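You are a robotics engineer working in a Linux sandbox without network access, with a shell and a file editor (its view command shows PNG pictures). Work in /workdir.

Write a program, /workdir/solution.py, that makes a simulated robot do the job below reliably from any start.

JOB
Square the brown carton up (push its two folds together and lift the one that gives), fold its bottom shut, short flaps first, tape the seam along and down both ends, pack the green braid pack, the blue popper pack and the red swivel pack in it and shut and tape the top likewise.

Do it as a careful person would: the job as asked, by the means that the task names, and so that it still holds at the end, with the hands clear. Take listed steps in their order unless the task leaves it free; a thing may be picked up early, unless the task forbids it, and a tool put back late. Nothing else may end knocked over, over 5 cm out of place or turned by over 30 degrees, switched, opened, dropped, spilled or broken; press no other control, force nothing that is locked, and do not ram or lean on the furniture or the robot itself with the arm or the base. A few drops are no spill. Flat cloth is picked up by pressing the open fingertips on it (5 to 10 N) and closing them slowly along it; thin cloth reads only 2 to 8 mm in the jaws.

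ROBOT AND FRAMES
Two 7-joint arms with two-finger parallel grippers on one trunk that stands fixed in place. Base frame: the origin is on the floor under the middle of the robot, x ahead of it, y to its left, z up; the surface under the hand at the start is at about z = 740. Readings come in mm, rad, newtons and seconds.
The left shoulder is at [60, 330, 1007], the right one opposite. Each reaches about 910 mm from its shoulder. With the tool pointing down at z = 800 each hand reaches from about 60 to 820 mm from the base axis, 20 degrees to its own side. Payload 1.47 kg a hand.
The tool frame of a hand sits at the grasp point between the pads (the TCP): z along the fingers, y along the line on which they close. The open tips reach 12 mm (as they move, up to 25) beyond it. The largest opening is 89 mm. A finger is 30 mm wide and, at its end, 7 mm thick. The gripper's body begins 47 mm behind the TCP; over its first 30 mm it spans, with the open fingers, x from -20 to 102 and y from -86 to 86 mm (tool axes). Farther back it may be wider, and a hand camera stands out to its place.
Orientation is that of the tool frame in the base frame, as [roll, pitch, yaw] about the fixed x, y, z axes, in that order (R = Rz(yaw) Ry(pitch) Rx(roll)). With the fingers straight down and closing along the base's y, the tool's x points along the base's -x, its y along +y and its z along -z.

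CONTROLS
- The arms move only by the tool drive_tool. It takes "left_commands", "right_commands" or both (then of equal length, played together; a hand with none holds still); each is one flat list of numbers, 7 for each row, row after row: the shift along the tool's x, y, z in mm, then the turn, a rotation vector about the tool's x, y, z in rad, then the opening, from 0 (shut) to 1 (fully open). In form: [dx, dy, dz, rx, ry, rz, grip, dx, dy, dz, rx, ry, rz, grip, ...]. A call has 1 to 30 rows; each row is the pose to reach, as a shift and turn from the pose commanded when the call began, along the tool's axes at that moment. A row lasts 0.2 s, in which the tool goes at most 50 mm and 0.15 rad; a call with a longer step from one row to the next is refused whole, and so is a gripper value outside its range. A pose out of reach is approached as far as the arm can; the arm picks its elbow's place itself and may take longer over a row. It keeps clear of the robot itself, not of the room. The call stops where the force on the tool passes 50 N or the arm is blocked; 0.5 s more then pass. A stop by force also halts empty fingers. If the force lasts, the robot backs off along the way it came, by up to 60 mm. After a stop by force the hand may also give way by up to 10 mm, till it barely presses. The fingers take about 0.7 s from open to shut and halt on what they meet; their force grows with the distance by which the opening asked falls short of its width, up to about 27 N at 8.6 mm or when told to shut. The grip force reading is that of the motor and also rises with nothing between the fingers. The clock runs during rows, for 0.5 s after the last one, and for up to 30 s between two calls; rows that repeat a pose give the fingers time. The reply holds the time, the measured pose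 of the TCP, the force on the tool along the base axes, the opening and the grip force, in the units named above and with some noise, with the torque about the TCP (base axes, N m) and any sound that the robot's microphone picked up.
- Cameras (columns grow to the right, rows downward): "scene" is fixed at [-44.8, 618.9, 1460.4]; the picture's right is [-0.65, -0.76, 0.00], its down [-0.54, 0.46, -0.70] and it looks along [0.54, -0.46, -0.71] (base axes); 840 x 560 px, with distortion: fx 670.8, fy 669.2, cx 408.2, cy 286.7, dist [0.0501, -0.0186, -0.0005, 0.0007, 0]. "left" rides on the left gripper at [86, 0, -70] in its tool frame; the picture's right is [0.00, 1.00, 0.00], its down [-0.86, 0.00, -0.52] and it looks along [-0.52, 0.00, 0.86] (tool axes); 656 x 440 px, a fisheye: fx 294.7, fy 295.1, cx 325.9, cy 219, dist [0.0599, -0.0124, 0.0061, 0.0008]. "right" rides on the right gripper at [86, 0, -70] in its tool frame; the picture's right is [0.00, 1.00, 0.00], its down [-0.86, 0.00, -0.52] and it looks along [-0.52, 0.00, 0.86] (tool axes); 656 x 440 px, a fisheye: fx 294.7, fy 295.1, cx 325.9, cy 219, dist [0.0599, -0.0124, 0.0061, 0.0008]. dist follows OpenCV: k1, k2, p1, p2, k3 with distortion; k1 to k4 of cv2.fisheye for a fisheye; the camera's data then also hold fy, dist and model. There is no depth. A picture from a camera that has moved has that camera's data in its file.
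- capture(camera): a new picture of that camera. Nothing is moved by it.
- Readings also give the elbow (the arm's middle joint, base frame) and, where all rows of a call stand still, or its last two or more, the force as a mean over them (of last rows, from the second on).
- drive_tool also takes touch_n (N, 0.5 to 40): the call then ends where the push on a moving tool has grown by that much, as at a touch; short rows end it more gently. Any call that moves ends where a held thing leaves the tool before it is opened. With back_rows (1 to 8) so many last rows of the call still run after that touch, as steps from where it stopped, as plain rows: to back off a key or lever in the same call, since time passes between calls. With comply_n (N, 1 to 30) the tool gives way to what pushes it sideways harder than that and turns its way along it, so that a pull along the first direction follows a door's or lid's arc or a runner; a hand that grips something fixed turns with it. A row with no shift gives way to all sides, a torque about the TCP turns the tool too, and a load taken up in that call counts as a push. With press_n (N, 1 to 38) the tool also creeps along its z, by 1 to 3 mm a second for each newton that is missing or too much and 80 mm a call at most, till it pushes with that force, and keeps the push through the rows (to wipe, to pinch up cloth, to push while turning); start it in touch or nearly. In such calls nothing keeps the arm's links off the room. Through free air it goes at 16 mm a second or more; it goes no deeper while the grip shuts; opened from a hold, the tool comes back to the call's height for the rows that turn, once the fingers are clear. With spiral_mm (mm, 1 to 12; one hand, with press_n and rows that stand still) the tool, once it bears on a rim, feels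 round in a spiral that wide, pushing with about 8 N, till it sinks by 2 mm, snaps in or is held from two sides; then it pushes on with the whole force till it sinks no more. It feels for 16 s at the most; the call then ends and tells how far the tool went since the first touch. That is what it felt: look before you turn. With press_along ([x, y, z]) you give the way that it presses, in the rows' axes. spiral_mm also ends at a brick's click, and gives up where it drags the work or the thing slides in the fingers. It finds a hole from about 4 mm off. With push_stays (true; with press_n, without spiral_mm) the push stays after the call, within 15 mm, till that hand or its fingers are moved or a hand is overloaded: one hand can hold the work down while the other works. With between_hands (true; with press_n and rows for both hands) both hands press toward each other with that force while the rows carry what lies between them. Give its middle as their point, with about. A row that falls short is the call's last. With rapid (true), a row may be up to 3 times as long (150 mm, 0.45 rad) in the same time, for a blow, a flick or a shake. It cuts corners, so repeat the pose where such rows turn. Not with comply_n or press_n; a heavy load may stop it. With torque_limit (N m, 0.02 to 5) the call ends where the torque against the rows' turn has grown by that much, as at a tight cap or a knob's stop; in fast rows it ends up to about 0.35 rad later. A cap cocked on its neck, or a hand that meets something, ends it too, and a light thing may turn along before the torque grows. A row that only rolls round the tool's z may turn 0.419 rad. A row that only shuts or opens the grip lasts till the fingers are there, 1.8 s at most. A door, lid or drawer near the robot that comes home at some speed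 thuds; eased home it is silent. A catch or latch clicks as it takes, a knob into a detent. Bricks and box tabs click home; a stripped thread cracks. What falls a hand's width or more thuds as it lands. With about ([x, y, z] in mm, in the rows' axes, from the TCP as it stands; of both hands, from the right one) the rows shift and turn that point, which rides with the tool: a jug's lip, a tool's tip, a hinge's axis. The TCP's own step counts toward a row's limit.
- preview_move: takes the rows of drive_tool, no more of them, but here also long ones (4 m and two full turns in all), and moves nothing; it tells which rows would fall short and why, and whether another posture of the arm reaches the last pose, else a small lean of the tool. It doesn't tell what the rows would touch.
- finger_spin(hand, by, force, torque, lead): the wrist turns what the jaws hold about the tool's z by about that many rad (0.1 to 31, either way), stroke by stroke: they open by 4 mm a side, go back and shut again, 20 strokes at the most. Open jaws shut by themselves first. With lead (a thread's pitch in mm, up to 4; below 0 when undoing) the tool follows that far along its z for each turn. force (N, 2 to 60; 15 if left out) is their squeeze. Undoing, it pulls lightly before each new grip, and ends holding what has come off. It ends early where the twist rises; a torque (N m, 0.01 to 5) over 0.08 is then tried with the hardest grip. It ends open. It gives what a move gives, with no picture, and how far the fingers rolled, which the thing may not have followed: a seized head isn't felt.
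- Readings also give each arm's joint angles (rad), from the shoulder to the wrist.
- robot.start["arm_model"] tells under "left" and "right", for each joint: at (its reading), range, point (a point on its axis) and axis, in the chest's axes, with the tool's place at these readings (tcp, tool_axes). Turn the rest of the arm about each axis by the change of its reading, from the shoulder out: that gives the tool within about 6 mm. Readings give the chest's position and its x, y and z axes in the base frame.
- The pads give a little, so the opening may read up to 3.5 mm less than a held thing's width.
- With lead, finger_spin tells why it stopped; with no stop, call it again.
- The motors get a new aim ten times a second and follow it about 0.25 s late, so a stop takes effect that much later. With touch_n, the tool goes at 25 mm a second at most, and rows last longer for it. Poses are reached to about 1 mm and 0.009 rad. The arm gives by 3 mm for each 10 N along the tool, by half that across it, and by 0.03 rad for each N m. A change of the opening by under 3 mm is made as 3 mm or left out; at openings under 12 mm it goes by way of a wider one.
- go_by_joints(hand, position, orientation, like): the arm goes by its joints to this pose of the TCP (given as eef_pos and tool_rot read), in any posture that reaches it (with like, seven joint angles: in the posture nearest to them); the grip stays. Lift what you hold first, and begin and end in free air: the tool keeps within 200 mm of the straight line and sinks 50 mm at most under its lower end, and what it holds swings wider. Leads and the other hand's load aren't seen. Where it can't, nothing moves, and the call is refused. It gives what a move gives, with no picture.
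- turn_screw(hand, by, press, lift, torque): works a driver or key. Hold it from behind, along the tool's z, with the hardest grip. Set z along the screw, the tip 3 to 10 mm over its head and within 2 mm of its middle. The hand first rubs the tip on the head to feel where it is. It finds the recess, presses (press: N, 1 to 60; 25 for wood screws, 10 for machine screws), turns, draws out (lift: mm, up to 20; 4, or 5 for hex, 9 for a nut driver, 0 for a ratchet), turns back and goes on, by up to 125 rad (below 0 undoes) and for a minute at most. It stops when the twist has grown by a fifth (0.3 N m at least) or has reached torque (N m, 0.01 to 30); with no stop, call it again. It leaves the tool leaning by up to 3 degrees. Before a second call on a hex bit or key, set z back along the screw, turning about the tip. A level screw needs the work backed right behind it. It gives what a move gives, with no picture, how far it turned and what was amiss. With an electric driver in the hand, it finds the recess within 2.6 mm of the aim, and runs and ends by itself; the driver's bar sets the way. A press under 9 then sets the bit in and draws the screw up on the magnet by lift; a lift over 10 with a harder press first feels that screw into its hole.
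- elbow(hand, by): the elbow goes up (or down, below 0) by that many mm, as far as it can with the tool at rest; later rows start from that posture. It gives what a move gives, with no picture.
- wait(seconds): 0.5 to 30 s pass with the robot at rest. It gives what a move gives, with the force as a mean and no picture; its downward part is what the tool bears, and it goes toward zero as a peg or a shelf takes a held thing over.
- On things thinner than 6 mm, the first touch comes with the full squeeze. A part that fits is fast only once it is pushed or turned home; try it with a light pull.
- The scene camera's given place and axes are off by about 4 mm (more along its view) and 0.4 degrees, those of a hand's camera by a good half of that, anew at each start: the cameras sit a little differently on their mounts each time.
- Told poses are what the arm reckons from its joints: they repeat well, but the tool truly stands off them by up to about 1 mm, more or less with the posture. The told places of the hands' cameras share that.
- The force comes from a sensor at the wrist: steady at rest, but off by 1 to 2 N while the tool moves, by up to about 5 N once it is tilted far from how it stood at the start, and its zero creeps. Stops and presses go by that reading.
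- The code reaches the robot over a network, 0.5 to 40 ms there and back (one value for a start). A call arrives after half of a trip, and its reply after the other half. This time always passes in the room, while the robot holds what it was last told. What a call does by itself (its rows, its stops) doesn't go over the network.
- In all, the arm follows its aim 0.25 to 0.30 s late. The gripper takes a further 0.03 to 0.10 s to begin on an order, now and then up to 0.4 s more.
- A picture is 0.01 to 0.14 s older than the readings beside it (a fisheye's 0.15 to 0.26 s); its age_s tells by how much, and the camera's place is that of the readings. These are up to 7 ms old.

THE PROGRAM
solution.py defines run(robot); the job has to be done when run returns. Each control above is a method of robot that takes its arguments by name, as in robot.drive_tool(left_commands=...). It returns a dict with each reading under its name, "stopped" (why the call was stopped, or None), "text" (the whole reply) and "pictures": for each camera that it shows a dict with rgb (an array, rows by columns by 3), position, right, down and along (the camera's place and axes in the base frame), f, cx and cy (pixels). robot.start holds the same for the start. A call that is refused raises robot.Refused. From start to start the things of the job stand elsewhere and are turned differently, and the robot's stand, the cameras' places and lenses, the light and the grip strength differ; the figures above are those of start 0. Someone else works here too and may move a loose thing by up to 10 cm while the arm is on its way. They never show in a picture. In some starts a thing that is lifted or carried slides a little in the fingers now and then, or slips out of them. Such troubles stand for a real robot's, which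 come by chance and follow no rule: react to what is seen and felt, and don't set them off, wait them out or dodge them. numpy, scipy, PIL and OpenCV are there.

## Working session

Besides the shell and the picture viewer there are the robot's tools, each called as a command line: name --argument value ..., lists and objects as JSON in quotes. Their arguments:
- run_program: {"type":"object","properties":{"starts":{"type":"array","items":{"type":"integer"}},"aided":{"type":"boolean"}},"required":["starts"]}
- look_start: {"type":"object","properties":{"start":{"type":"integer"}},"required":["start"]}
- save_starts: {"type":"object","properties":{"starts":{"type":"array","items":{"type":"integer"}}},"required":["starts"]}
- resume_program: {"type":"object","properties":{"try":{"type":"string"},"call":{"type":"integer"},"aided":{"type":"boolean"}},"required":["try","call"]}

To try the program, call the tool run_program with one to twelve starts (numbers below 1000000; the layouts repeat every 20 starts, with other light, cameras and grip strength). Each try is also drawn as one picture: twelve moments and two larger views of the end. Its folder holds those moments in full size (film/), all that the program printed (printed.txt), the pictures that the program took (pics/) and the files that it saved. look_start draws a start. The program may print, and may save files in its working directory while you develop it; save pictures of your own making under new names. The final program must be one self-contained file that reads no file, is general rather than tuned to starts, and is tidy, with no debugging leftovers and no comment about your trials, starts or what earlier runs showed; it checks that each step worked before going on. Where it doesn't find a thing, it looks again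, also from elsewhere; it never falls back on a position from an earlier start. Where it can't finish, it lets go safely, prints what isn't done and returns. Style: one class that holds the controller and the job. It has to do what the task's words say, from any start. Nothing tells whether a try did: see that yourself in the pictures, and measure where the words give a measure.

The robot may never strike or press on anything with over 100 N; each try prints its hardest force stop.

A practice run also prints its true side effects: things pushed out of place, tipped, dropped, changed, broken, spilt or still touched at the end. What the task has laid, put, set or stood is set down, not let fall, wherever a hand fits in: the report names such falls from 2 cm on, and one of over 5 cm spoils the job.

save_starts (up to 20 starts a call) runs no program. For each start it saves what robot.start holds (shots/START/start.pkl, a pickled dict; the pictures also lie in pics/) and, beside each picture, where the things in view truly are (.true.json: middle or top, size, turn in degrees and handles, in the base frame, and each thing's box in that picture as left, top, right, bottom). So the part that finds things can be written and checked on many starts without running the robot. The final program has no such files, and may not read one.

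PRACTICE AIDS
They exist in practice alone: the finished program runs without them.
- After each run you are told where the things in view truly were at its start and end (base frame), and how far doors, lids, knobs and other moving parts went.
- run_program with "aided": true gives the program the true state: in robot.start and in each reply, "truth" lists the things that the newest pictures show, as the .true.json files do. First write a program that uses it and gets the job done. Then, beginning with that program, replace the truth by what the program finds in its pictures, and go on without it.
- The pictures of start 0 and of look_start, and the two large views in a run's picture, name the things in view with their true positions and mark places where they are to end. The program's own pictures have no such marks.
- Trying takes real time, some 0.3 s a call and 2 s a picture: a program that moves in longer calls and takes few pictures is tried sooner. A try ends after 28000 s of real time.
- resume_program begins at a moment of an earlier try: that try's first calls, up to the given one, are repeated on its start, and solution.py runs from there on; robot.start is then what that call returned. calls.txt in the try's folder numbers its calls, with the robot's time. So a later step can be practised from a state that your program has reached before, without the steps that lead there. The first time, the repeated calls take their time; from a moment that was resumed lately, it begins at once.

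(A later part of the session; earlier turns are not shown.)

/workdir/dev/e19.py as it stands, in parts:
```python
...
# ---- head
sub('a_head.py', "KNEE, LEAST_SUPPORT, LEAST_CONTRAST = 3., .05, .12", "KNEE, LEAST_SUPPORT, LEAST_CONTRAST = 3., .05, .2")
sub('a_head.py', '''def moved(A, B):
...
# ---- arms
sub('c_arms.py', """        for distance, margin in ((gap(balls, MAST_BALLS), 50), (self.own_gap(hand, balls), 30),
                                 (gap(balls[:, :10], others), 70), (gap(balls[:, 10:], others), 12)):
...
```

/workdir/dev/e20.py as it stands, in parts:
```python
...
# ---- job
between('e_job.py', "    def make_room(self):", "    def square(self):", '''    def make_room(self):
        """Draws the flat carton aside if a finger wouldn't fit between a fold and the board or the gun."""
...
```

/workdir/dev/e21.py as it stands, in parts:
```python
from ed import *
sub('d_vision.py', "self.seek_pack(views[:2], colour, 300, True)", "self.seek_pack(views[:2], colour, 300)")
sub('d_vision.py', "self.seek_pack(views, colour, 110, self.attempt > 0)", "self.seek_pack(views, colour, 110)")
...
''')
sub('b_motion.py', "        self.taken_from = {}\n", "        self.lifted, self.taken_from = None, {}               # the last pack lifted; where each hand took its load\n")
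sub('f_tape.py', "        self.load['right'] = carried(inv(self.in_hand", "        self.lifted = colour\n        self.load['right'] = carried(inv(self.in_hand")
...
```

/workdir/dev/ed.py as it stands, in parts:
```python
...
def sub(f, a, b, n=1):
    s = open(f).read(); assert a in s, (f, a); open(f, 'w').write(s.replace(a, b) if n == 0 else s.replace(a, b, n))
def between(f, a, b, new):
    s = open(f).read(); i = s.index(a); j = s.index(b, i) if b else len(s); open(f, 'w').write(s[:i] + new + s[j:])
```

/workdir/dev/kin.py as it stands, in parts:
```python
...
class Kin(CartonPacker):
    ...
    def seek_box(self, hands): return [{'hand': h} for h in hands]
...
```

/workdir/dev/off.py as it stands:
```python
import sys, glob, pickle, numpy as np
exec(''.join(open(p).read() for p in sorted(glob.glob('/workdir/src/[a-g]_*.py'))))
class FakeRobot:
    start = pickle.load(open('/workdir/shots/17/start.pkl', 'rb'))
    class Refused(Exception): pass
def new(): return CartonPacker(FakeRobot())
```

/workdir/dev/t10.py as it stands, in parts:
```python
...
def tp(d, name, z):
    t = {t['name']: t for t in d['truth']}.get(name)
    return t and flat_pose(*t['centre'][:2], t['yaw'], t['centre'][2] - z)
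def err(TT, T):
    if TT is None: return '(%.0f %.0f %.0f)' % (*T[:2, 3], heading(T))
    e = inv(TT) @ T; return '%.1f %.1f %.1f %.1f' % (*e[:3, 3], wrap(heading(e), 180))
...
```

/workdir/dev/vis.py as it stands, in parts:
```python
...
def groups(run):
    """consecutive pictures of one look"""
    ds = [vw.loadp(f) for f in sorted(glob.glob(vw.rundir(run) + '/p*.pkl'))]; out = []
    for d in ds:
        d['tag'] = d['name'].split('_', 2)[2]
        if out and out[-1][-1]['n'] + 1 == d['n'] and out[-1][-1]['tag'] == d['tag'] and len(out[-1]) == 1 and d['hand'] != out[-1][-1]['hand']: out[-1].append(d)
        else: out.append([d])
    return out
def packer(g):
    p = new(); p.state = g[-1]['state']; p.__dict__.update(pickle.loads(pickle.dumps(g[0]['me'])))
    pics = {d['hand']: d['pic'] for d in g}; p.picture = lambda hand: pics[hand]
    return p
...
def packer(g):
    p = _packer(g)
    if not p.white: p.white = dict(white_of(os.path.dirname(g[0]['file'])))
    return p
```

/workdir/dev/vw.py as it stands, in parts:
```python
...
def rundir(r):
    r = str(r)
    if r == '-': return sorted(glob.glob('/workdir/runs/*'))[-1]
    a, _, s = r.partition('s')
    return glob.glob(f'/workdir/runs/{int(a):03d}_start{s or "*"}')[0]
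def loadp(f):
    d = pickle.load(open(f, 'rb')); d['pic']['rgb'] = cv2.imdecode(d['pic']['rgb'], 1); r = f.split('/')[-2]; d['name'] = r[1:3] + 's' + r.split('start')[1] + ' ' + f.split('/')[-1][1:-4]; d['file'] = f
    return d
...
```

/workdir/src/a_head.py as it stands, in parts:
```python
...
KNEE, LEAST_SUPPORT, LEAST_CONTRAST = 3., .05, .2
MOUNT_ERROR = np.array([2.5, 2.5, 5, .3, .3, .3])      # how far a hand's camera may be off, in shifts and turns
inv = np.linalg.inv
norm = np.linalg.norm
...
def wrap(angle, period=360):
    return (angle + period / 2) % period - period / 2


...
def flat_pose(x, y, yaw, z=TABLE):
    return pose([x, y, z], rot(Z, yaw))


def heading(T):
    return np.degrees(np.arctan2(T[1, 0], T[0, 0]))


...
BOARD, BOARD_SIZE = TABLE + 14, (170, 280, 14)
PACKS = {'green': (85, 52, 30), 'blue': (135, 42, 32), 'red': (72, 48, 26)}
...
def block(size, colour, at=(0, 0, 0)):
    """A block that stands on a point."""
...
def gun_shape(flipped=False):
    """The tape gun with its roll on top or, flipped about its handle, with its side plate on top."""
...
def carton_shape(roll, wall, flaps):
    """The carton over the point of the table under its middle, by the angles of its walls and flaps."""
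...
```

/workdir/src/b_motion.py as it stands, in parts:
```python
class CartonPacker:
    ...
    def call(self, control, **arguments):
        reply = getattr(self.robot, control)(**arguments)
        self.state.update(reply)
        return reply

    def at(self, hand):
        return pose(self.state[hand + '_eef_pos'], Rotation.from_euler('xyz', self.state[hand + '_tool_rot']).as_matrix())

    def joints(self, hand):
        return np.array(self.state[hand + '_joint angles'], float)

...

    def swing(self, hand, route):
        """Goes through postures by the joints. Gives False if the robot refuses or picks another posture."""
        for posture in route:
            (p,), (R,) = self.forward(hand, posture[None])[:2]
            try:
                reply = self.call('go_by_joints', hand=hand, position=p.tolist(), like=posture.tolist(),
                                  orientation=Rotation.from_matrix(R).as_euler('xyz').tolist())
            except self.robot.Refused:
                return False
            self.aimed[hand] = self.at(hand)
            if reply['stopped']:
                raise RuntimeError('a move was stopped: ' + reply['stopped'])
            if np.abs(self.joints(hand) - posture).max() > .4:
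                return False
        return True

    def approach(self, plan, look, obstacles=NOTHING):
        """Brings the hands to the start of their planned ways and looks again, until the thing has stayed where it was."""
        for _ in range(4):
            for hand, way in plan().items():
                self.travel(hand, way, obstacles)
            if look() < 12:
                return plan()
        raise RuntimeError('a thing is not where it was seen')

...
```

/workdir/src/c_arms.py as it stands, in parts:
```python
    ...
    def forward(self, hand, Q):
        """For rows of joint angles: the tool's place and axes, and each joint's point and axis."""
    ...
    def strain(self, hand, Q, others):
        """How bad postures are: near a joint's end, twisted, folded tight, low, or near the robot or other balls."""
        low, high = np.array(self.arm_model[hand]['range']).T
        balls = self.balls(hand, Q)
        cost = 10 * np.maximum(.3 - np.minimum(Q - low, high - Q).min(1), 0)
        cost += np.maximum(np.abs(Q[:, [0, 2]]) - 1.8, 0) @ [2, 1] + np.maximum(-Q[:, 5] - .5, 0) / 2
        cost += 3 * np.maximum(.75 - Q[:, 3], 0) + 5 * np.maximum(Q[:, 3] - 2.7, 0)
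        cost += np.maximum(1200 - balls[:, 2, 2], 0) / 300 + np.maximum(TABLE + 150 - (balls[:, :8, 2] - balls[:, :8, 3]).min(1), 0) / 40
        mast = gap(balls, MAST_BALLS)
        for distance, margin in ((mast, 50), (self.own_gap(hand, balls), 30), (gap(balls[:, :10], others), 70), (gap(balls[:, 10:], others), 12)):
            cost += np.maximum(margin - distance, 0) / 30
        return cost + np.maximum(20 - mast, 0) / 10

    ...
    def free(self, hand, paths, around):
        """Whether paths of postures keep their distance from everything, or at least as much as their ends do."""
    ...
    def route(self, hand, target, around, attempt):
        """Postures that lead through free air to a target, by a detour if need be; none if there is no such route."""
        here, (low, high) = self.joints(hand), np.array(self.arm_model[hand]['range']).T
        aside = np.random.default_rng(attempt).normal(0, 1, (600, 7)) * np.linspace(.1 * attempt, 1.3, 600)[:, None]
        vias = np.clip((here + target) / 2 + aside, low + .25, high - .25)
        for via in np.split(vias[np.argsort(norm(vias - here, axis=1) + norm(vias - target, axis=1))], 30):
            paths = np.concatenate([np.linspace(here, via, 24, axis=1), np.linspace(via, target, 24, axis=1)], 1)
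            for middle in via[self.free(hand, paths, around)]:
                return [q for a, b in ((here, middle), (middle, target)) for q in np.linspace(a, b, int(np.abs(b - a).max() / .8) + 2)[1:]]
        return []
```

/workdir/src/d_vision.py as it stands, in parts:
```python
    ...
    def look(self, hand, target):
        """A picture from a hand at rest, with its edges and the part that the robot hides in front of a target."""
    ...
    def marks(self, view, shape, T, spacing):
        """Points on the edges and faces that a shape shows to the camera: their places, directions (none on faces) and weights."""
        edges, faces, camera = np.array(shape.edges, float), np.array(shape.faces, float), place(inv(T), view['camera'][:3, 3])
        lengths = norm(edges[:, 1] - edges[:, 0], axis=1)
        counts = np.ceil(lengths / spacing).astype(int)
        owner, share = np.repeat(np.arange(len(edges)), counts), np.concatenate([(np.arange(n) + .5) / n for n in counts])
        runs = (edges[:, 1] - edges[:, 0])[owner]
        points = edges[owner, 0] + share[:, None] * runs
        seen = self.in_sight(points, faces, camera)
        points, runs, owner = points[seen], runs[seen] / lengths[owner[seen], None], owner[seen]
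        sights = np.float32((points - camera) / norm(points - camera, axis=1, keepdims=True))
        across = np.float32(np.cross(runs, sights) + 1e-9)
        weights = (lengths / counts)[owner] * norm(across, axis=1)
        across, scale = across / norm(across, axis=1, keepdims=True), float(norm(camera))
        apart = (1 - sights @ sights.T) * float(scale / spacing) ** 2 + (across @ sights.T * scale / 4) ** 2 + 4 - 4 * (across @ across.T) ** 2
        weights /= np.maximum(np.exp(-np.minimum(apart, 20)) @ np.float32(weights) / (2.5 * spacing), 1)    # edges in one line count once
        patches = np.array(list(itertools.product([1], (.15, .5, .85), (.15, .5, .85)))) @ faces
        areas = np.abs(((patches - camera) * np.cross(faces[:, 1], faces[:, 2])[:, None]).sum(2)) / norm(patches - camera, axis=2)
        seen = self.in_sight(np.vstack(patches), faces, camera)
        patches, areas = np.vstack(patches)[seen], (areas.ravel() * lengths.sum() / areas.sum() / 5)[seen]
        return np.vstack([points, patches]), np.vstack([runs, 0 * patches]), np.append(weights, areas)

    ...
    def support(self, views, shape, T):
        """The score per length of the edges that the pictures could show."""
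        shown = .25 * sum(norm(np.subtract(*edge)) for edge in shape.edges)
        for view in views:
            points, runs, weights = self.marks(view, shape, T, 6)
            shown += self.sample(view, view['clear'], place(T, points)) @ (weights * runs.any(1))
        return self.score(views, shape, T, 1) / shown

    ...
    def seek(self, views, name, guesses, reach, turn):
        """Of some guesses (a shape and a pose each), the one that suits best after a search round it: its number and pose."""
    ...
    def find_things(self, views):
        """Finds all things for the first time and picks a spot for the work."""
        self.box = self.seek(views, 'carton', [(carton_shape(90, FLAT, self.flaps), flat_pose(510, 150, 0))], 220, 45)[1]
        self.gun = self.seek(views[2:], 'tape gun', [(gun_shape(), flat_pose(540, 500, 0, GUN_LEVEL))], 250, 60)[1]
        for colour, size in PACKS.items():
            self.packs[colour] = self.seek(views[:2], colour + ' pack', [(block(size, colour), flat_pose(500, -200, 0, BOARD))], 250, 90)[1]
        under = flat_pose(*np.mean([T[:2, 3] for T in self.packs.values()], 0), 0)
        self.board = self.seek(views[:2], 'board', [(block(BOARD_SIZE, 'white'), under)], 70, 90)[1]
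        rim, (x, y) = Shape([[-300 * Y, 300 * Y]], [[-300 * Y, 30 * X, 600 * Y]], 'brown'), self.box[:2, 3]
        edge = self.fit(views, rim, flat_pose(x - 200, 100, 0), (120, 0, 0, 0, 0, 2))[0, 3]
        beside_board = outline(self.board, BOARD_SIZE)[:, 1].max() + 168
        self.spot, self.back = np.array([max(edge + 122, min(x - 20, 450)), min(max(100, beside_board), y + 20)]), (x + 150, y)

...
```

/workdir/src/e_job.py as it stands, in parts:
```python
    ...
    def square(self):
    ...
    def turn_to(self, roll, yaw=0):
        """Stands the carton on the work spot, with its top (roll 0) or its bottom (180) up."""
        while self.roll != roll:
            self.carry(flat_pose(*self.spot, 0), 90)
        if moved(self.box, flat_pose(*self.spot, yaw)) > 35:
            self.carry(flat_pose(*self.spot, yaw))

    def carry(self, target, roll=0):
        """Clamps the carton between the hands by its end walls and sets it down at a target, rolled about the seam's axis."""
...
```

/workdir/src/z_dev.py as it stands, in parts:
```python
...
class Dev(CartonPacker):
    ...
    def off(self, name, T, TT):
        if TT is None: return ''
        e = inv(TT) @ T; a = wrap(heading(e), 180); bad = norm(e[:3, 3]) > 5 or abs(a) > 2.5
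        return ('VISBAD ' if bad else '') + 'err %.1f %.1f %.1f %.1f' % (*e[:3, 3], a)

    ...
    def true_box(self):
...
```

View /workdir/tmp/a.png

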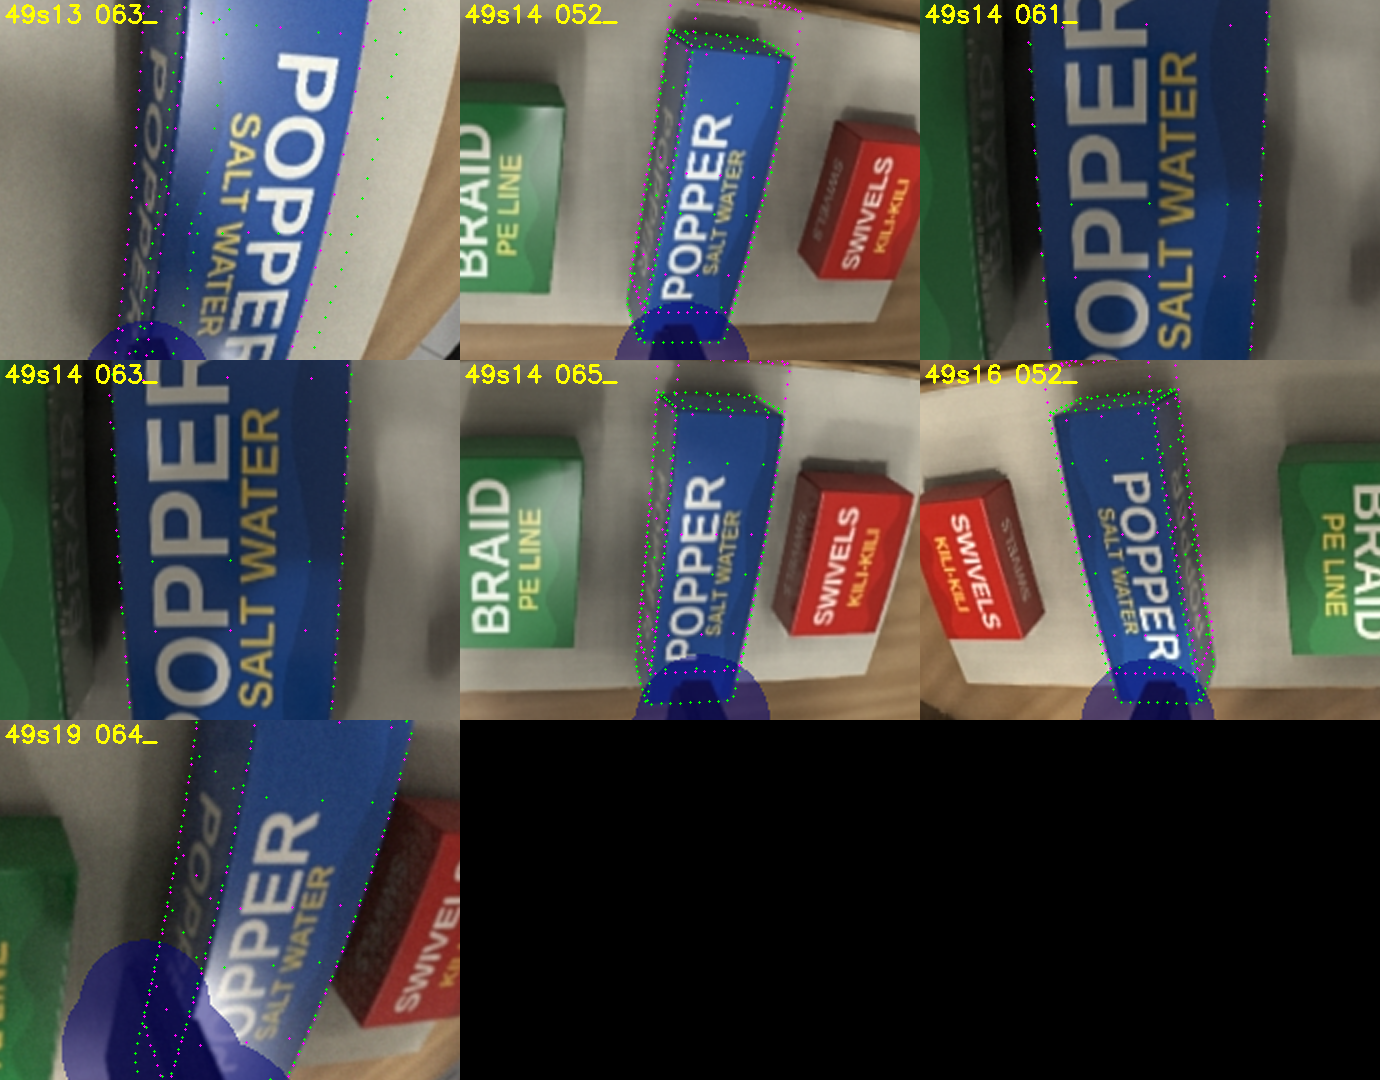

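```bash
cd /workdir/dev; cat reg.py; cat reg2.py | head -40; du -sh /workdir/runs; df -h /workdir | tail -1
```

```text
"""reg.py KIND RUNS: replays the looks with the present code"""
from t10 import *
import sys
NAMES = {'green': 'green braid pack', 'blue': 'blue popper pack', 'red': 'red swivel pack'}
kind = sys.argv[1]; errs = []; sups = []
for run in sys.argv[2:]:
    for f in sorted(glob.glob(vw.rundir(run) + f'/p*_{kind}.pkl')):
        d = vw.loadp(f); p = packer([d]); hand = d['hand']
        if not hasattr(p, 'size'): p.size = dict(PACKS)
        if kind == 'find_gun': items = [('gun', gun_shape(), p.gun, tp(d, 'red tape gun', 0), 40)]
        else: items = [(c, block(PACKS[c], c), T, tp(d, NAMES[c], PACKS[c][2] / 2), 90) for c, T in p.packs.items()]
        v = p.look(hand, items[0][2][:3, 3])
        for name, sh, known, TT, turn in items:
            if TT is None: continue
            out = []
            for off in (np.eye(4), flat_pose(60, -50, 25, 0), flat_pose(-70, 30, -20, 0), flat_pose(18, 0, 0, 0), flat_pose(-20, 0, 0, 0)):
                try:
                    T = p.seek([v], name, [(sh, TT @ off)], 110, turn)[1]; e = inv(TT) @ T; s = p.support([v], sh, T)
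                    bad = norm(e[:2, 3]) > 4.5 or abs(wrap(heading(e), 180)) > 2.5
                    out.append(('BAD ' if bad else '') + err(TT, T) + ' s%.2f' % s)
                    if not bad: errs.append([*e[:2, 3], wrap(heading(e), 180)]); sups.append(s)
                except RuntimeError: out.append('NF')
            if any(o.startswith(('BAD', 'NF')) for o in out) or kind == 'find_gun' and '-v' in os.environ.get('V', ''): print(d['name'][:9], name, ' | '.join(out), flush=True)
print('rms', np.sqrt(np.mean(np.square(errs), 0)).round(2), len(errs), 'sup', np.percentile(sups, [0, 5, 50]).round(3))
"""near and far carton fits, with their scores"""
from t10 import *
import sys
for run in sys.argv[1:]:
    n = 0; ratios = []
    for g in groups(run):
        if g[0]['tag'] not in ('find_box', 'watch'): continue
        p = packer(g); TT, wall, flaps = true_box(g, p.roll, p.wall, p.flaps)
        if TT is None: continue
        views = [p.look(d['hand'], np.append(p.box[:2, 3], (TABLE + 2 * p.carton_top()) / 3)) for d in g]; sh = carton_shape(p.roll, p.wall, p.flaps)
        out = []; n += 1
        near = p.fit(views, sh, p.box, (12, 12, 0, 0, 0, 4)); s0 = p.score(views, sh, near)
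        bad = lambda T: norm((inv(TT) @ T)[:2, 3]) > 5.5 or abs(wrap(heading(inv(TT) @ T), 180)) > 2.5
        if bad(near): out.append('near ' + err(TT, near))
        for off, sp in ((flat_pose(40, -50, 10, 0), (110, 110, 0, 0, 0, 25)), (flat_pose(22, 0, 0, 0), (12, 12, 0, 0, 0, 4)), (flat_pose(0, -22, 0, 0), (12, 12, 0, 0, 0, 4))):
            T = p.fit(views, sh, p.box @ off, sp); r = p.score(views, sh, T) / s0
            if bad(T) and (r > .75 or sp[0] > 20): out.append(('far ' if sp[0] > 20 else 'stuck ') + err(TT, T) + ' r%.2f' % r)
        if out: print(g[0]['name'], len(g), ' | '.join(out), flush=True)
    print(run, n)
2.4G	/workdir/runs
/dev/vda        252G  3.9G   78G   5% /
```

```bash
cd /workdir/dev; cat > e22.py <<'EOF'
from ed import *
sub('d_vision.py', "itertools.product([1], (.15, .5, .85), (.15, .5, .85))", "itertools.product([1], PATCHES, PATCHES)")
sub('a_head.py', "MOUNT_ERROR =", "PATCHES = (.15, .5, .85)\nMOUNT_ERROR =")
sub('e_job.py', """        while self.roll != roll:
            self.carry(flat_pose(*self.spot, 0), 90)
""", """        if self.roll != roll and heading(self.box) < -12:       # rolled from there, the right arm would come too near the mast
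            self.carry(flat_pose(*self.spot, 0))
        while self.roll != roll:
            self.carry(flat_pose(*self.spot, 0), 90)
""")
between('b_motion.py', "    def swing(self", "    def approach(", '''    def swing(self, hand, route):
        """Goes through postures by the joints, in short legs. Gives False if the robot refuses or picks another posture."""
        for goal in route:
            here = self.joints(hand)
            for posture in np.linspace(here, goal, int(np.abs(goal - here).max() / .8 + 1.9))[1:]:
                (p,), (R,) = self.forward(hand, posture[None])[:2]
                try:
                    reply = self.call('go_by_joints', hand=hand, position=p.tolist(), like=posture.tolist(),
                                      orientation=Rotation.from_matrix(R).as_euler('xyz').tolist())
                except self.robot.Refused:      # the robot passes through a stretched wrist, but doesn't stop in one
                    continue
                self.aimed[hand] = self.at(hand)
                if reply['stopped']:
                    raise RuntimeError('a move was stopped: ' + reply['stopped'])
                if np.abs(self.joints(hand) - posture).max() > .4:
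                    return False
            if np.abs(self.joints(hand) - goal).max() > .4:
                return False
        return True

''')
between('c_arms.py', "        aside = np.random.default_rng(attempt)", None, '''        aside = np.random.default_rng(attempt).normal(0, 1, (599, 7)) * np.linspace(.1 + .1 * attempt, 1.3, 599)[:, None]
        vias = np.vstack([target, np.clip((here + target) / 2 + aside, low + .25, high - .25)])
        for via in np.split(vias[np.argsort(norm(vias - here, axis=1) + norm(vias - target, axis=1))], 30):
            paths = np.concatenate([np.linspace(here, via, 36, axis=1), np.linspace(via, target, 24, axis=1)], 1)
            for middle in via[self.free(hand, paths, around)]:
                return [middle, target]
        return []
''')
EOF
python3 e22.py; cat > r3.py <<'EOF'
"""r3.py GRID RUNS: pack fits"""
from t10 import *
import off
off.PATCHES = eval(sys.argv[1])
NAMES = {'green': 'green braid pack', 'blue': 'blue popper pack', 'red': 'red swivel pack'}
errs, sups, bads = [], [], []
for run in sys.argv[2:]:
    for f in sorted(glob.glob(vw.rundir(run) + '/p*_find_pack.pkl')):
        d = vw.loadp(f); p = packer([d]); p.size = dict(PACKS); p.lifted = None; c0 = d['step'].split()[2]
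        v = p.look('right', p.packs[c0][:3, 3])
        for c in p.packs:
            TT = tp(d, NAMES[c], PACKS[c][2] / 2)
            if TT is None: continue
            sh = block(PACKS[c], c)
            try: T = p.seek([v], c, [(sh, flat_pose(*p.packs[c][:2, 3], heading(p.packs[c]), BOARD))], 110, 90)[1]
            except RuntimeError: bads.append(f"{d['name'][:9]} {c}{'*' * (c == c0)} NF"); continue
            e = inv(TT) @ T
            if norm(e[:2, 3]) > 4 or abs(wrap(heading(e), 180)) > 2.5: bads.append(f"{d['name'][:9]} {c}{'*' * (c == c0)} {err(TT, T)}")
            else: errs.append([*e[:2, 3], wrap(heading(e), 180)]); sups.append(p.support([v], sh, T))
print(off.PATCHES, 'rms', np.sqrt(np.mean(np.square(errs), 0)).round(2), len(errs), 'sup', np.percentile(sups, [0, 5, 50]).round(3)); print(*bads, sep='\n')
EOF
export OMP_NUM_THREADS=1; R="49s9 49s13 49s14 49s16 49s19 48 46 41s12 41s15"; ls /workdir/runs | tail -n 25 | tr '\n' ' '; (timeout 550 python3 r3.py "(.15,.5,.85)" $R > /workdir/tmp/k0.txt 2>&1 & timeout 550 python3 r3.py "(.06,.35,.65,.94)" $R > /workdir/tmp/k1.txt 2>&1; wait); cat /workdir/tmp/k0.txt /workdir/tmp/k1.txt | cut -c1-200
```

```text
038_start14 039_start14 040_start0 040_start10 040_start11 040_start12 041_start0 041_start12 041_start14 041_start15 041_start18 041_start7 042_start14 043_start14 044_start14 045_start14 046_start14 047_start15 048_start15 049_start0 049_start13 049_start14 049_start16 049_start19 049_start9 (0.15, 0.5, 0.85) rms [0.91 0.78 0.55] 168 sup [0.183 0.211 0.29 ]
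49s13 063 blue* -0.2 -8.2 0.0 1.3
49s14 052 blue 17.5 0.8 0.0 -0.2
49s14 061 blue -14.4 0.0 0.0 0.6
49s14 063 blue -13.6 0.1 0.0 0.7
49s14 064 blue -4.6 0.2 0.0 -0.2
49s14 065 blue 18.1 0.4 0.0 0.1
49s16 052 blue -16.9 1.2 0.0 0.6
49s19 064 blue 18.4 -0.1 0.0 0.1
48s15 008 blue* -5.5 0.1 0.0 -0.5
(0.06, 0.35, 0.65, 0.94) rms [0.91 0.73 0.49] 173 sup [0.158 0.186 0.266]
49s13 063 blue* -0.2 -8.9 0.0 0.7
49s14 062 blue -4.1 0.1 0.0 0.2
49s19 053 red 1.3 -0.9 0.0 -2.8
48s15 009 blue* -4.9 0.0 0.0 -0.2
```

```bash
cd /workdir/dev; cat >> off.py <<'EOF'
import os
for _kv in os.environ.get('SET', '').split(';'):
    if _kv: exec(_kv)
EOF
cat > r4.py <<'EOF'
"""r4.py RUNS: carton, gun and board fits as in the program"""
from t10 import *
errs = {}; sups = {}; bads = []
def rec(kind, name, TT, T, s, lim=5):
    e = inv(TT) @ T
    if norm(e[:2, 3]) > lim or abs(wrap(heading(e), 180)) > 2.5: bads.append(f'{name} {kind} {err(TT, T)}')
    else: errs.setdefault(kind, []).append([*e[:2, 3], wrap(heading(e), 180)]); sups.setdefault(kind, []).append(s)
for run in sys.argv[1:]:
    for g in groups(run):
        d = g[0]; p = packer(g)
        try:
            if d['tag'] in ('find_box', 'watch'):
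                TT, wall, flaps = true_box(g, p.roll, p.wall, p.flaps)
                if TT is None: continue
                views = p.seek_box([x['hand'] for x in g]); rec('box', d['name'], TT, p.box, p.support(views, carton_shape(p.roll, p.wall, p.flaps), p.box))
            if d['tag'] == 'find_gun' and tp(d, 'red tape gun', 0) is not None and not p.flipped:
                v = p.look('left', p.gun[:3, 3]); T = p.seek([v], 'gun', [(gun_shape(), p.gun)], 110, 40)[1]; rec('gun', d['name'], tp(d, 'red tape gun', 0), T, p.support([v], gun_shape(), T), 4)
            if d['tag'] == 'find_pack' and tp(d, 'order board', 7) is not None:
                v = p.look('right', p.board[:3, 3]); sh = block(BOARD_SIZE, 'white'); T = p.seek([v], 'board', [(sh, p.board)], 110, 30)[1]; rec('board', d['name'], tp(d, 'order board', 7), T, p.support([v], sh, T))
        except RuntimeError as e: bads.append(f"{d['name']} {e}")
print(PATCHES)
for k in errs: print(k, 'rms', np.sqrt(np.mean(np.square(errs[k]), 0)).round(2), len(errs[k]), 'sup', np.percentile(sups[k], [0, 5, 50]).round(3))
print(*bads, sep='\n')
EOF
export OMP_NUM_THREADS=1; R="49s9 49s13 49s14 49s16 49s19 49s0"; (timeout 570 python3 r4.py $R > /workdir/tmp/k0.txt 2>&1 & SET="PATCHES=(.06,.35,.65,.94)" timeout 570 python3 r4.py $R > /workdir/tmp/k1.txt 2>&1; wait); cat /workdir/tmp/k0.txt /workdir/tmp/k1.txt | cut -c1-200
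```

```text
(0.15, 0.5, 0.85)
box rms [1.25 1.46 0.52] 215 sup [0.078 0.115 0.156]
gun rms [1.17 1.32 0.57] 47 sup [0.311 0.314 0.363]
board rms [1.87 1.44 0.51] 43 sup [0.078 0.096 0.139]
49s9 047_left_find_box box -1.1 -6.6 0.0 -1.6
49s14 078_right_find_pack board -2.6 19.6 0.0 -0.1
49s16 053_right_find_pack board -1.9 -17.9 0.0 -0.1
49s16 065_right_find_pack board 3.3 20.0 0.0 -0.0
49s0 013_left_find_box box -1.0 -0.7 0.0 -2.6
(0.06, 0.35, 0.65, 0.94)
box rms [1.25 1.45 0.52] 215 sup [0.08  0.117 0.158]
gun rms [1.04 1.32 0.56] 47 sup [0.258 0.271 0.343]
board rms [2.03 1.52 0.32] 46 sup [0.088 0.093 0.138]
49s9 047_left_find_box box -1.1 -6.5 0.0 -1.5
49s0 013_left_find_box box -1.1 -0.7 0.0 -2.6
```

```bash
cd /workdir/dev; cat > e23.py <<'EOF'
from ed import *
sub('d_vision.py', "itertools.product([1], PATCHES, PATCHES)", "itertools.product([1], shares, shares)")
sub('d_vision.py', "        patches = np.array(list(", "        shares = (.06, .35, .65, .94)\n        patches = np.array(list(")
sub('a_head.py', "PATCHES = (.15, .5, .85)\n", "")
sub('d_vision.py', "min(x - 20, 450)", "min(x, 450)")
EOF
python3 e23.py; cat t13.py | head -30; cat g6.py | head -30; export OMP_NUM_THREADS=1; (timeout 550 python3 kin.py 0 3 6 7 8 > /workdir/tmp/k0.txt 2>&1 & timeout 550 python3 kin.py 10 12 18 15 14 > /workdir/tmp/k1.txt 2>&1; wait); cat /workdir/tmp/k0.txt /workdir/tmp/k1.txt | cut -c1-700; python3 lay.py | cut -c1-150
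```

```text
from t10 import *
import sys
NAMES = {'green': 'green braid pack', 'blue': 'blue popper pack', 'red': 'red swivel pack'}
for a in sys.argv[1:]:
    run, ks = a.split(':'); ds = [vw.get(run, k) for k in ks.split(',')]; views = []
    mount = vw.get(run, 12)['me']['mount']
    for d in ds:
        p = packer([d]); p.mount = mount; views.append(p.look(d['hand'], np.array([520, p.at(d['hand'])[1, 3], 740.])))
    allt = dict(truth=[t for d in ds for t in d['truth']]); t0 = time.time()
    (p.find_things if p.spot is None else p.find_again)(views)
    print(a, '%.0fs' % (time.time() - t0), 'board', err(tp(allt, 'order board', 7), p.board), '| gun', p.flipped, err(tp(allt, 'red tape gun', 0), p.gun), round(heading(p.gun)), *['| %s %s %s' % (c, p.size[c][2], err(tp(allt, NAMES[c], PACKS[c][2] / 2), T)) for c, T in p.packs.items()])
from t10 import *
import sys
for run in sys.argv[1:]:
  for g in groups(run):
    if g[0]['tag']=='check_gun':
        p=packer(g); p.check_gun(); G=p.at('left')@inv(p.gun_grasp); D=GUN_GRASP@inv(p.gun_grasp); t=truths(g).get('red tape gun'); s=''
        if t and t.get('handles'):
            c,h=place(inv(G),t['centre']),place(inv(G),t['handles'][0]); a=np.degrees(np.arctan2(h[2]-c[2],c[0]-h[0])); s='x %.1f rz %.1f'%(c[0],c[2]-142*sin(a))
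        print(run,'%.0f/%.0f'%(D[2,3],np.degrees(np.arcsin(-D[2,0]))),s,end='; ')
  print()
0 | [450. 211.] | sw | 28 | 2:turn_to/carry right mast 8 | 4:turn_to/carry right mast 9 | 8:fold/fold_short_flaps left cost 3.4 | 9:grasp_gun/grasp left cost 2.9
3 | [446. 100.] | sw | 29 | 8:fold/fold_short_flaps left cost 3.2
6 | [450. 102.] | sw | 30 | 8:fold/fold_short_flaps left cost 3.2
7 | [430. 101.] | sw | 28 | 3:tape/lay_strip left cost 2.7 | 8:fold/fold_short_flaps left cost 3.2 | 9:turn_to/carry right j4 170
8 | [450. 138.] | sw | 27 | 8:fold/fold_short_flaps left cost 3.2
10 | [445.  81.] | sw | 31 | 1:square/raise_walls left leaflet -1 | 8:fold/fold_short_flaps left cost 3.2
12 | [411. 100.] | sw | 31 | 4:turn_to/carry left j4 168 | 8:fold/fold_short_flaps left cost 3.2
18 | [414. 138.] | sw | 32 | 8:fold/fold_short_flaps left cost 3.2
15 | [450.  80.] | sw | 34 | 1:square/raise_walls left OOR 0.04 [-106, 10, 126, 118, -9, 69, 24] | 3:tape/lay_strip left cost 2.8 | 8:fold/fold_short_flaps left cost 3.2
14 | [547. 120.] | sw | 27 | 8:fold/fold_short_flaps left cost 3.2
0 flat [464 268] yaw -15 tab 1 dR 722 dL 408 leaf [291, -93] gun None board ([45, -382], -15)
1 flat [487  98] yaw -6 tab 8 dR 604 dL 486 leaf [304, -29] gun None board ([39, -387], 46)
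2 none
3 flat [446  94] yaw -1 tab 2 dR 572 dL 452 leaf [243, 8] gun ([8, 332], 6) board ([17, -312], 85)
4 none
5 flat [491  74] yaw -1 tab ? dR 590 dL 501 leaf None gun None board ([105, -420], -156)
6 flat [450 161] yaw 4 tab -3 dR 626 dL 425 leaf [279, 21] gun None board ([34, -373], -171)
7 none
8 flat [465 200] yaw 0 tab 0 dR 667 dL 425 leaf [290, 0] gun None board ([1, -394], 148)
9 flat [481 101] yaw -12 tab ? dR 603 dL 479 leaf None gun None board ([174, -371], -116)
10 flat [445  61] yaw -26 tab ? dR 548 dL 469 leaf None gun ([-123, 387], 16) board ([144, -325], -65)
11 flat [576 248] yaw 4 tab ? dR 774 dL 522 leaf None gun ([26, 327], -4) board ([1, -360], -12)
12 flat [411 131] yaw -4 tab 0 dR 579 dL 403 leaf [294, 19] gun None board ([14, -367], -114)
13 flat [486 112] yaw 6 tab -1 dR 613 dL 478 leaf [269, -24] gun None board ([-11, -395], 116)
14 flat [615 200] yaw 0 tab ? dR 767 dL 569 leaf None gun ([10, 350], 10) board ([-18, -398], -8)
15 flat [486  60] yaw 0 tab ? dR 577 dL 504 leaf None gun None board ([36, -376], 8)
16 none
17 flat [472 109] yaw 8 tab ? dR 602 dL 467 leaf None gun None board ([-72, -398], 46)
18 none
19 flat [501 198] yaw 13 tab ? dR 687 dL 460 leaf None gun None board ([-39, -381], -71)
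```

```bash
cd /workdir/dev; cat > e24.py <<'EOF'
from ed import *
sub('d_vision.py', "min(x, 450)", "min(x - 10, 450)")
sub('c_arms.py', "5 * np.maximum(Q[:, 3] - 2.7, 0)", "5 * np.maximum(Q[:, 3] - 2.7, 0) + 20 * np.maximum(Q[:, 3] - 2.88, 0)")
EOF
python3 e24.py; export OMP_NUM_THREADS=1; (timeout 550 python3 g6.py 49s9 49s14 49s0 46 41s14 > /workdir/tmp/k0.txt 2>&1 & timeout 550 python3 t13.py 49s0:3,4,7,8 49s9:3,4,7,8 49s13:3,4,7,8 49s14:3,4,7,8 49s16:3,4,7,8 49s19:3,4,7,8 > /workdir/tmp/k1.txt 2>&1; wait); cat /workdir/tmp/k0.txt /workdir/tmp/k1.txt | cut -c1-400; cd ../src; ./mk.py dev fails=7
```

```text
49s9 -4/3 x -2.1 rz -2.6; 49s9 -6/3 x -0.1 rz -1.6; 49s9 -5/3 x 0.2 rz -0.2; 49s9 -7/7 x -0.4 rz -0.9; 49s9 -4/3 x -1.3 rz -3.2; 49s9 -5/3 x 0.3 rz -1.5; 49s9 -3/5 x 1.0 rz -0.9; 49s9 -3/4 x -1.0 rz -2.4; 
49s14 -5/3 x -2.2 rz -4.1; 49s14 -6/3 x -1.4 rz -2.1; 49s14 -6/3 x -0.7 rz -0.9; 49s14 -6/3 x -1.7 rz -4.2; 49s14 -5/3 x -1.6 rz -2.2; 49s14 -8/4 x -2.3 rz 0.3; 49s14 -9/5 x -2.1 rz 0.1; 49s14 -9/4 x -4.3 rz -3.1; 
49s0 -5/4 x -1.5 rz -3.9; 49s0 -5/4 x -0.9 rz 1.3; 49s0 -8/4 x -2.0 rz -3.0; 49s0 -9/5 x -3.0 rz -3.4; 
46 -4/-3 x -2.6 rz -3.1; 46 -3/-2 x -1.1 rz -1.0; 46 -6/0 x -2.1 rz 0.2; 46 -4/1 x -2.3 rz -1.3; 
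41s14 -26/-1 x -2.0 rz -1.4; 41s14 -26/-2 x -1.0 rz -0.6; 41s14 -26/-1 x -1.1 rz -0.9; 41s14 -27/1 x -1.8 rz -3.1; 
49s0:3,4,7,8 8s board (515 -113 -14) | gun False 2.1 -1.4 0.0 0.3 16 | green 30 -0.6 0.2 0.0 -1.0 | blue 32 -0.7 -0.1 0.0 -0.4 | red 26 -1.1 -1.0 0.0 -1.3
49s9:3,4,7,8 8s board (575 -301 52) | gun False 3.0 -0.0 0.0 -0.9 -3 | green 30 0.9 2.9 0.0 -0.5 | blue 32 0.8 1.6 0.0 -0.0 | red 26 0.9 1.0 0.0 0.4
49s13:3,4,7,8 8s board -1.3 0.6 0.0 0.2 | gun False 0.9 1.3 0.0 0.3 34 | green 30 -0.2 0.3 0.0 0.4 | blue 32 -1.9 0.8 0.0 -0.2 | red 26 0.0 1.3 0.0 -0.1
49s14:3,4,7,8 8s board (598 -197 -8) | gun False 3.4 -0.3 0.0 -0.3 10 | green 30 0.2 1.5 0.0 1.3 | blue 32 1.3 1.3 0.0 0.3 | red 26 -0.4 1.5 0.0 0.4
49s16:3,4,7,8 8s board 2.5 0.7 0.0 0.0 | gun False -0.2 -0.8 0.0 -0.4 10 | green 30 2.3 1.1 0.0 0.0 | blue 32 0.6 0.7 0.0 0.4 | red 26 2.9 1.3 0.0 -0.3
49s19:3,4,7,8 7s board 0.2 1.9 0.0 -0.3 | gun False (523 577 -1) -1 | green 30 0.4 1.5 0.0 -0.1 | blue 32 0.7 2.0 0.0 -0.2 | red 26 -0.2 1.4 0.0 -1.2
```

run_program --starts '[20,21,22,23,24,25,26,27,28,30,31,32]' --aided true

```text
start 20: the program ran to its end; ended at 1262 s after 728 calls; force stops 0; side effects: none; picture: runs/050_start20/film.png
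truly, at the start (base frame, mm): green braid pack middle [538.0, -26.0, 769.0], turned -14.0 degrees; brown carton inside top [443.0, 361.0, 828.0], turned -105.0 degrees; blue popper pack middle [516.0, -113.0, 770.0], turned -14.0 degrees; red swivel pack middle [494.0, -200.0, 767.0], turned -14.0 degrees; order board middle [516.0, -113.0, 747.0], turned -14.0 degrees; brown carton right top flap middle [519.0, 128.0, 745.0], turned to -0.0 degrees (shut 90.0, open 0.0); brown carton right wall middle [432.0, 152.0, 745.0], turned to 2.0 degrees (shut 90.0, open 0.0); brown carton back top flap middle [532.0, 161.0, 752.0], turned to 0.0 degrees (shut 90.0, open 0.0); brown carton back wall middle [441.0, 186.0, 752.0], turned to 178.0 degrees (shut 90.0, open 0.0); brown carton left bottom flap middle [409.0, 407.0, 749.0], turned to 0.0 degrees (shut 90.0, open 0.0); brown carton left wall middle [495.0, 383.0, 749.0], turned to 2.0 degrees (shut 90.0, open 0.0); brown carton right bottom flap middle [345.0, 176.0, 745.0], turned to -0.0 degrees (shut 90.0, open 0.0); brown carton front bottom flap middle [395.0, 374.0, 742.0], turned to 0.0 degrees (shut 90.0, open 0.0); red tape gun middle [497.0, 600.0, 769.0], turned 16.0 degrees; brown carton back bottom flap middle [351.0, 211.0, 752.0], turned to 0.0 degrees (shut 90.0, open 0.0); brown carton left top flap middle [582.0, 360.0, 749.0], turned to 0.0 degrees (shut 90.0, open 0.0)
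truly, at the end (base frame, mm): brown carton middle [525.0, 169.0, 792.0], turned -121.0 degrees; brown carton right top flap middle [409.0, 145.0, 839.0], turned to 90.0 degrees (shut 90.0, open 0.0); brown carton left top flap middle [490.0, 280.0, 839.0], turned to 90.0 degrees (shut 90.0, open 0.0); brown carton right wall middle [387.0, 108.0, 792.0], turned to 89.6 degrees (shut 90.0, open 0.0); brown carton back top flap middle [412.0, 235.0, 843.0], turned to 90.2 degrees (shut 90.0, open 0.0); brown carton left wall middle [512.0, 318.0, 792.0], turned to 89.6 degrees (shut 90.0, open 0.0); brown carton front top flap middle [488.0, 191.0, 843.0], turned to 90.3 degrees (shut 90.0, open 0.0); brown carton back wall middle [375.0, 257.0, 792.0], turned to 90.4 degrees (shut 90.0, open 0.0); red tape gun middle [495.0, 597.0, 769.0], turned 13.0 degrees; order board middle [516.0, -113.0, 747.0], turned -14.0 degrees; carton leaflet middle [757.0, 180.0, 873.0], turned -89.0 degrees
truly, parts that move: brown carton right top flap turns from 90 (shut) to 0 (open) degrees: -0 at the start, -0 to 122.4 on the way, 90 at the end; brown carton right wall turns from 90 (shut) to 0 (open) degrees: 2 at the start, 2 to 91.2 on the way, 89.6 at the end; brown carton back top flap turns from 90 (shut) to 0 (open) degrees: 0 at the start, -2.1 to 90.3 on the way, 90.2 at the end; brown carton back wall turns from 90 (shut) to 0 (open) degrees: 178 at the start, 45.2 to 178 on the way, 90.4 at the end; brown carton left bottom flap turns from 90 (shut) to 0 (open) degrees: 0 at the start, 0 to 122.6 on the way, 89.7 at the end; brown carton left wall turns from 90 (shut) to 0 (open) degrees: 2 at the start, 2 to 134.8 on the way, 89.6 at the end; brown carton right bottom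 flap turns from 90 (shut) to 0 (open) degrees: -0 at the start, -0 to 121.8 on the way, 89.7 at the end; brown carton front bottom flap turns from 90 (shut) to 0 (open) degrees: 0 at the start, -2.6 to 90.3 on the way, 90 at the end
done

start 21: the program ran to its end; ended at 1197 s after 738 calls; force stops 0; side effects: none; picture: runs/050_start21/film.png
truly, at the start (base frame, mm): green braid pack middle [507.0, -228.0, 769.0], turned 54.0 degrees; brown carton inside top [452.0, 186.0, 828.0], turned -96.0 degrees; blue popper pack middle [580.0, -280.0, 770.0], turned 54.0 degrees; red swivel pack middle [653.0, -332.0, 767.0], turned 54.0 degrees; brown carton left bottom flap middle [411.0, 226.0, 749.0], turned to 0.0 degrees (shut 90.0, open 0.0); brown carton front bottom flap middle [403.0, 192.0, 742.0], turned to 0.0 degrees (shut 90.0, open 0.0); brown carton left wall middle [500.0, 217.0, 749.0], turned to 2.0 degrees (shut 90.0, open 0.0); brown carton back bottom flap middle [385.0, 23.0, 752.0], turned to 0.0 degrees (shut 90.0, open 0.0); brown carton left top flap middle [589.0, 207.0, 749.0], turned to 0.0 degrees (shut 90.0, open 0.0); brown carton back wall middle [478.0, 13.0, 752.0], turned to 178.0 degrees (shut 90.0, open 0.0); brown carton front top flap middle [590.0, 172.0, 742.0], turned to 0.0 degrees (shut 90.0, open 0.0); brown carton right bottom flap middle [385.0, -13.0, 745.0], turned to -0.0 degrees (shut 90.0, open 0.0); brown carton right wall middle [475.0, -22.0, 745.0], turned to 2.0 degrees (shut 90.0, open 0.0); brown carton back top flap middle [572.0, 3.0, 752.0], turned to 0.0 degrees (shut 90.0, open 0.0); brown carton right top flap middle [564.0, -32.0, 745.0], turned to -0.0 degrees (shut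 90.0, open 0.0); red tape gun middle [559.0, 459.0, 769.0], turned -6.0 degrees
truly, at the end (base frame, mm): brown carton middle [527.0, 58.0, 792.0], turned -120.0 degrees; brown carton right top flap middle [412.0, 33.0, 839.0], turned to 90.0 degrees (shut 90.0, open 0.0); brown carton left top flap middle [491.0, 169.0, 839.0], turned to 90.0 degrees (shut 90.0, open 0.0); brown carton right wall middle [391.0, -5.0, 792.0], turned to 89.9 degrees (shut 90.0, open 0.0); brown carton back top flap middle [414.0, 123.0, 843.0], turned to 90.1 degrees (shut 90.0, open 0.0); brown carton left wall middle [512.0, 207.0, 792.0], turned to 89.9 degrees (shut 90.0, open 0.0); brown carton front top flap middle [489.0, 79.0, 843.0], turned to 90.3 degrees (shut 90.0, open 0.0); brown carton back wall middle [376.0, 144.0, 792.0], turned to 90.1 degrees (shut 90.0, open 0.0); red tape gun middle [562.0, 461.0, 769.0], turned -9.0 degrees; order board middle [580.0, -280.0, 747.0], turned 54.0 degrees; carton leaflet middle [792.0, 112.0, 873.0], turned -82.0 degrees
truly, parts that move: brown carton left bottom flap turns from 90 (shut) to 0 (open) degrees: 0 at the start, 0 to 123.9 on the way, 89.7 at the end; brown carton front bottom flap turns from 90 (shut) to 0 (open) degrees: 0 at the start, -1.8 to 90.3 on the way, 90 at the end; brown carton left wall turns from 90 (shut) to 0 (open) degrees: 2 at the start, 2 to 134.2 on the way, 89.9 at the end; brown carton back bottom flap turns from 90 (shut) to 0 (open) degrees: 0 at the start, 0 to 90.3 on the way, 90 at the end; brown carton left top flap turns from 90 (shut) to 0 (open) degrees: 0 at the start, 0 to 123.2 on the way, 90 at the end; brown carton back wall turns from 90 (shut) to 0 (open) degrees: 178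 at the start, 45.8 to 178 on the way, 90.1 at the end; brown carton front top flap turns from 90 (shut) to 0 (open) degrees: 0 at the start, -1.4 to 90.3 on the way, 90.3 at the end; brown carton right bottom flap turns from 90 (shut) to 0 (open) degrees: -0 at the start, -0 to 122.5 on the way, 89.7 at the end
done

start 22: the program ran to its end; ended at 1473 s after 747 calls; force stops 0; side effects: none; picture: runs/050_start22/film.png
truly, at the start (base frame, mm): green braid pack middle [544.0, -275.0, 769.0], turned -130.0 degrees; brown carton inside top [438.0, 242.0, 828.0], turned -89.0 degrees; blue popper pack middle [476.0, -217.0, 770.0], turned -130.0 degrees; red swivel pack middle [407.0, -158.0, 767.0], turned -130.0 degrees; order board middle [476.0, -217.0, 747.0], turned -130.0 degrees; brown carton right wall middle [488.0, 38.0, 745.0], turned to 2.0 degrees (shut 90.0, open 0.0); brown carton right bottom flap middle [398.0, 36.0, 745.0], turned to -0.0 degrees (shut 90.0, open 0.0); brown carton back wall middle [487.0, 73.0, 752.0], turned to 178.0 degrees (shut 90.0, open 0.0); brown carton back bottom flap middle [393.0, 71.0, 752.0], turned to 0.0 degrees (shut 90.0, open 0.0); brown carton left bottom flap middle [392.0, 276.0, 749.0], turned to 0.0 degrees (shut 90.0, open 0.0); brown carton right top flap middle [578.0, 40.0, 745.0], turned to -0.0 degrees (shut 90.0, open 0.0); brown carton front bottom flap middle [389.0, 241.0, 742.0], turned to 0.0 degrees (shut 90.0, open 0.0); brown carton left wall middle [482.0, 278.0, 749.0], turned to 2.0 degrees (shut 90.0, open 0.0); brown carton back top flap middle [581.0, 76.0, 752.0], turned to 0.0 degrees (shut 90.0, open 0.0); brown carton left top flap middle [572.0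, 280.0, 749.0], turned to 0.0 degrees (shut 90.0, open 0.0); brown carton front top flap middle [577.0, 245.0, 742.0], turned to 0.0 degrees (shut 90.0, open 0.0)
truly, at the end (base frame, mm): brown carton middle [524.0, 66.0, 792.0], turned -120.0 degrees; red tape gun middle [494.0, 531.0, 769.0], turned 3.0 degrees; brown carton right top flap middle [409.0, 41.0, 839.0], turned to 90.0 degrees (shut 90.0, open 0.0); brown carton right wall middle [388.0, 3.0, 792.0], turned to 89.9 degrees (shut 90.0, open 0.0); brown carton back top flap middle [410.0, 131.0, 843.0], turned to 90.1 degrees (shut 90.0, open 0.0); brown carton front top flap middle [486.0, 87.0, 843.0], turned to 90.3 degrees (shut 90.0, open 0.0); brown carton back wall middle [373.0, 152.0, 792.0], turned to 90.1 degrees (shut 90.0, open 0.0); brown carton left wall middle [509.0, 215.0, 792.0], turned to 89.9 degrees (shut 90.0, open 0.0); brown carton left top flap middle [487.0, 177.0, 839.0], turned to 90.0 degrees (shut 90.0, open 0.0); order board middle [476.0, -217.0, 747.0], turned -130.0 degrees
truly, parts that move: brown carton right wall turns from 90 (shut) to 0 (open) degrees: 2 at the start, 2 to 135 on the way, 89.9 at the end; brown carton right bottom flap turns from 90 (shut) to 0 (open) degrees: -0 at the start, -0 to 122.1 on the way, 89.7 at the end; brown carton back wall turns from 90 (shut) to 0 (open) degrees: 178 at the start, 45 to 178 on the way, 90.1 at the end; brown carton back bottom flap turns from 90 (shut) to 0 (open) degrees: 0 at the start, 0 to 90.3 on the way, 90 at the end; brown carton left bottom flap turns from 90 (shut) to 0 (open) degrees: 0 at the start, 0 to 122 on the way, 89.7 at the end; brown carton right top flap turns from 90 (shut) to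 0 (open) degrees: -0 at the start, -0 to 123.5 on the way, 90 at the end; brown carton front bottom flap turns from 90 (shut) to 0 (open) degrees: 0 at the start, -1.6 to 90.3 on the way, 90 at the end; brown carton left wall turns from 90 (shut) to 0 (open) degrees: 2 at the start, 2 to 135 on the way, 89.9 at the end
done

start 23: the program did not end by itself; ended at 32 s after 26 calls; force stops 0; side effects: none; picture: runs/050_start23/film.png
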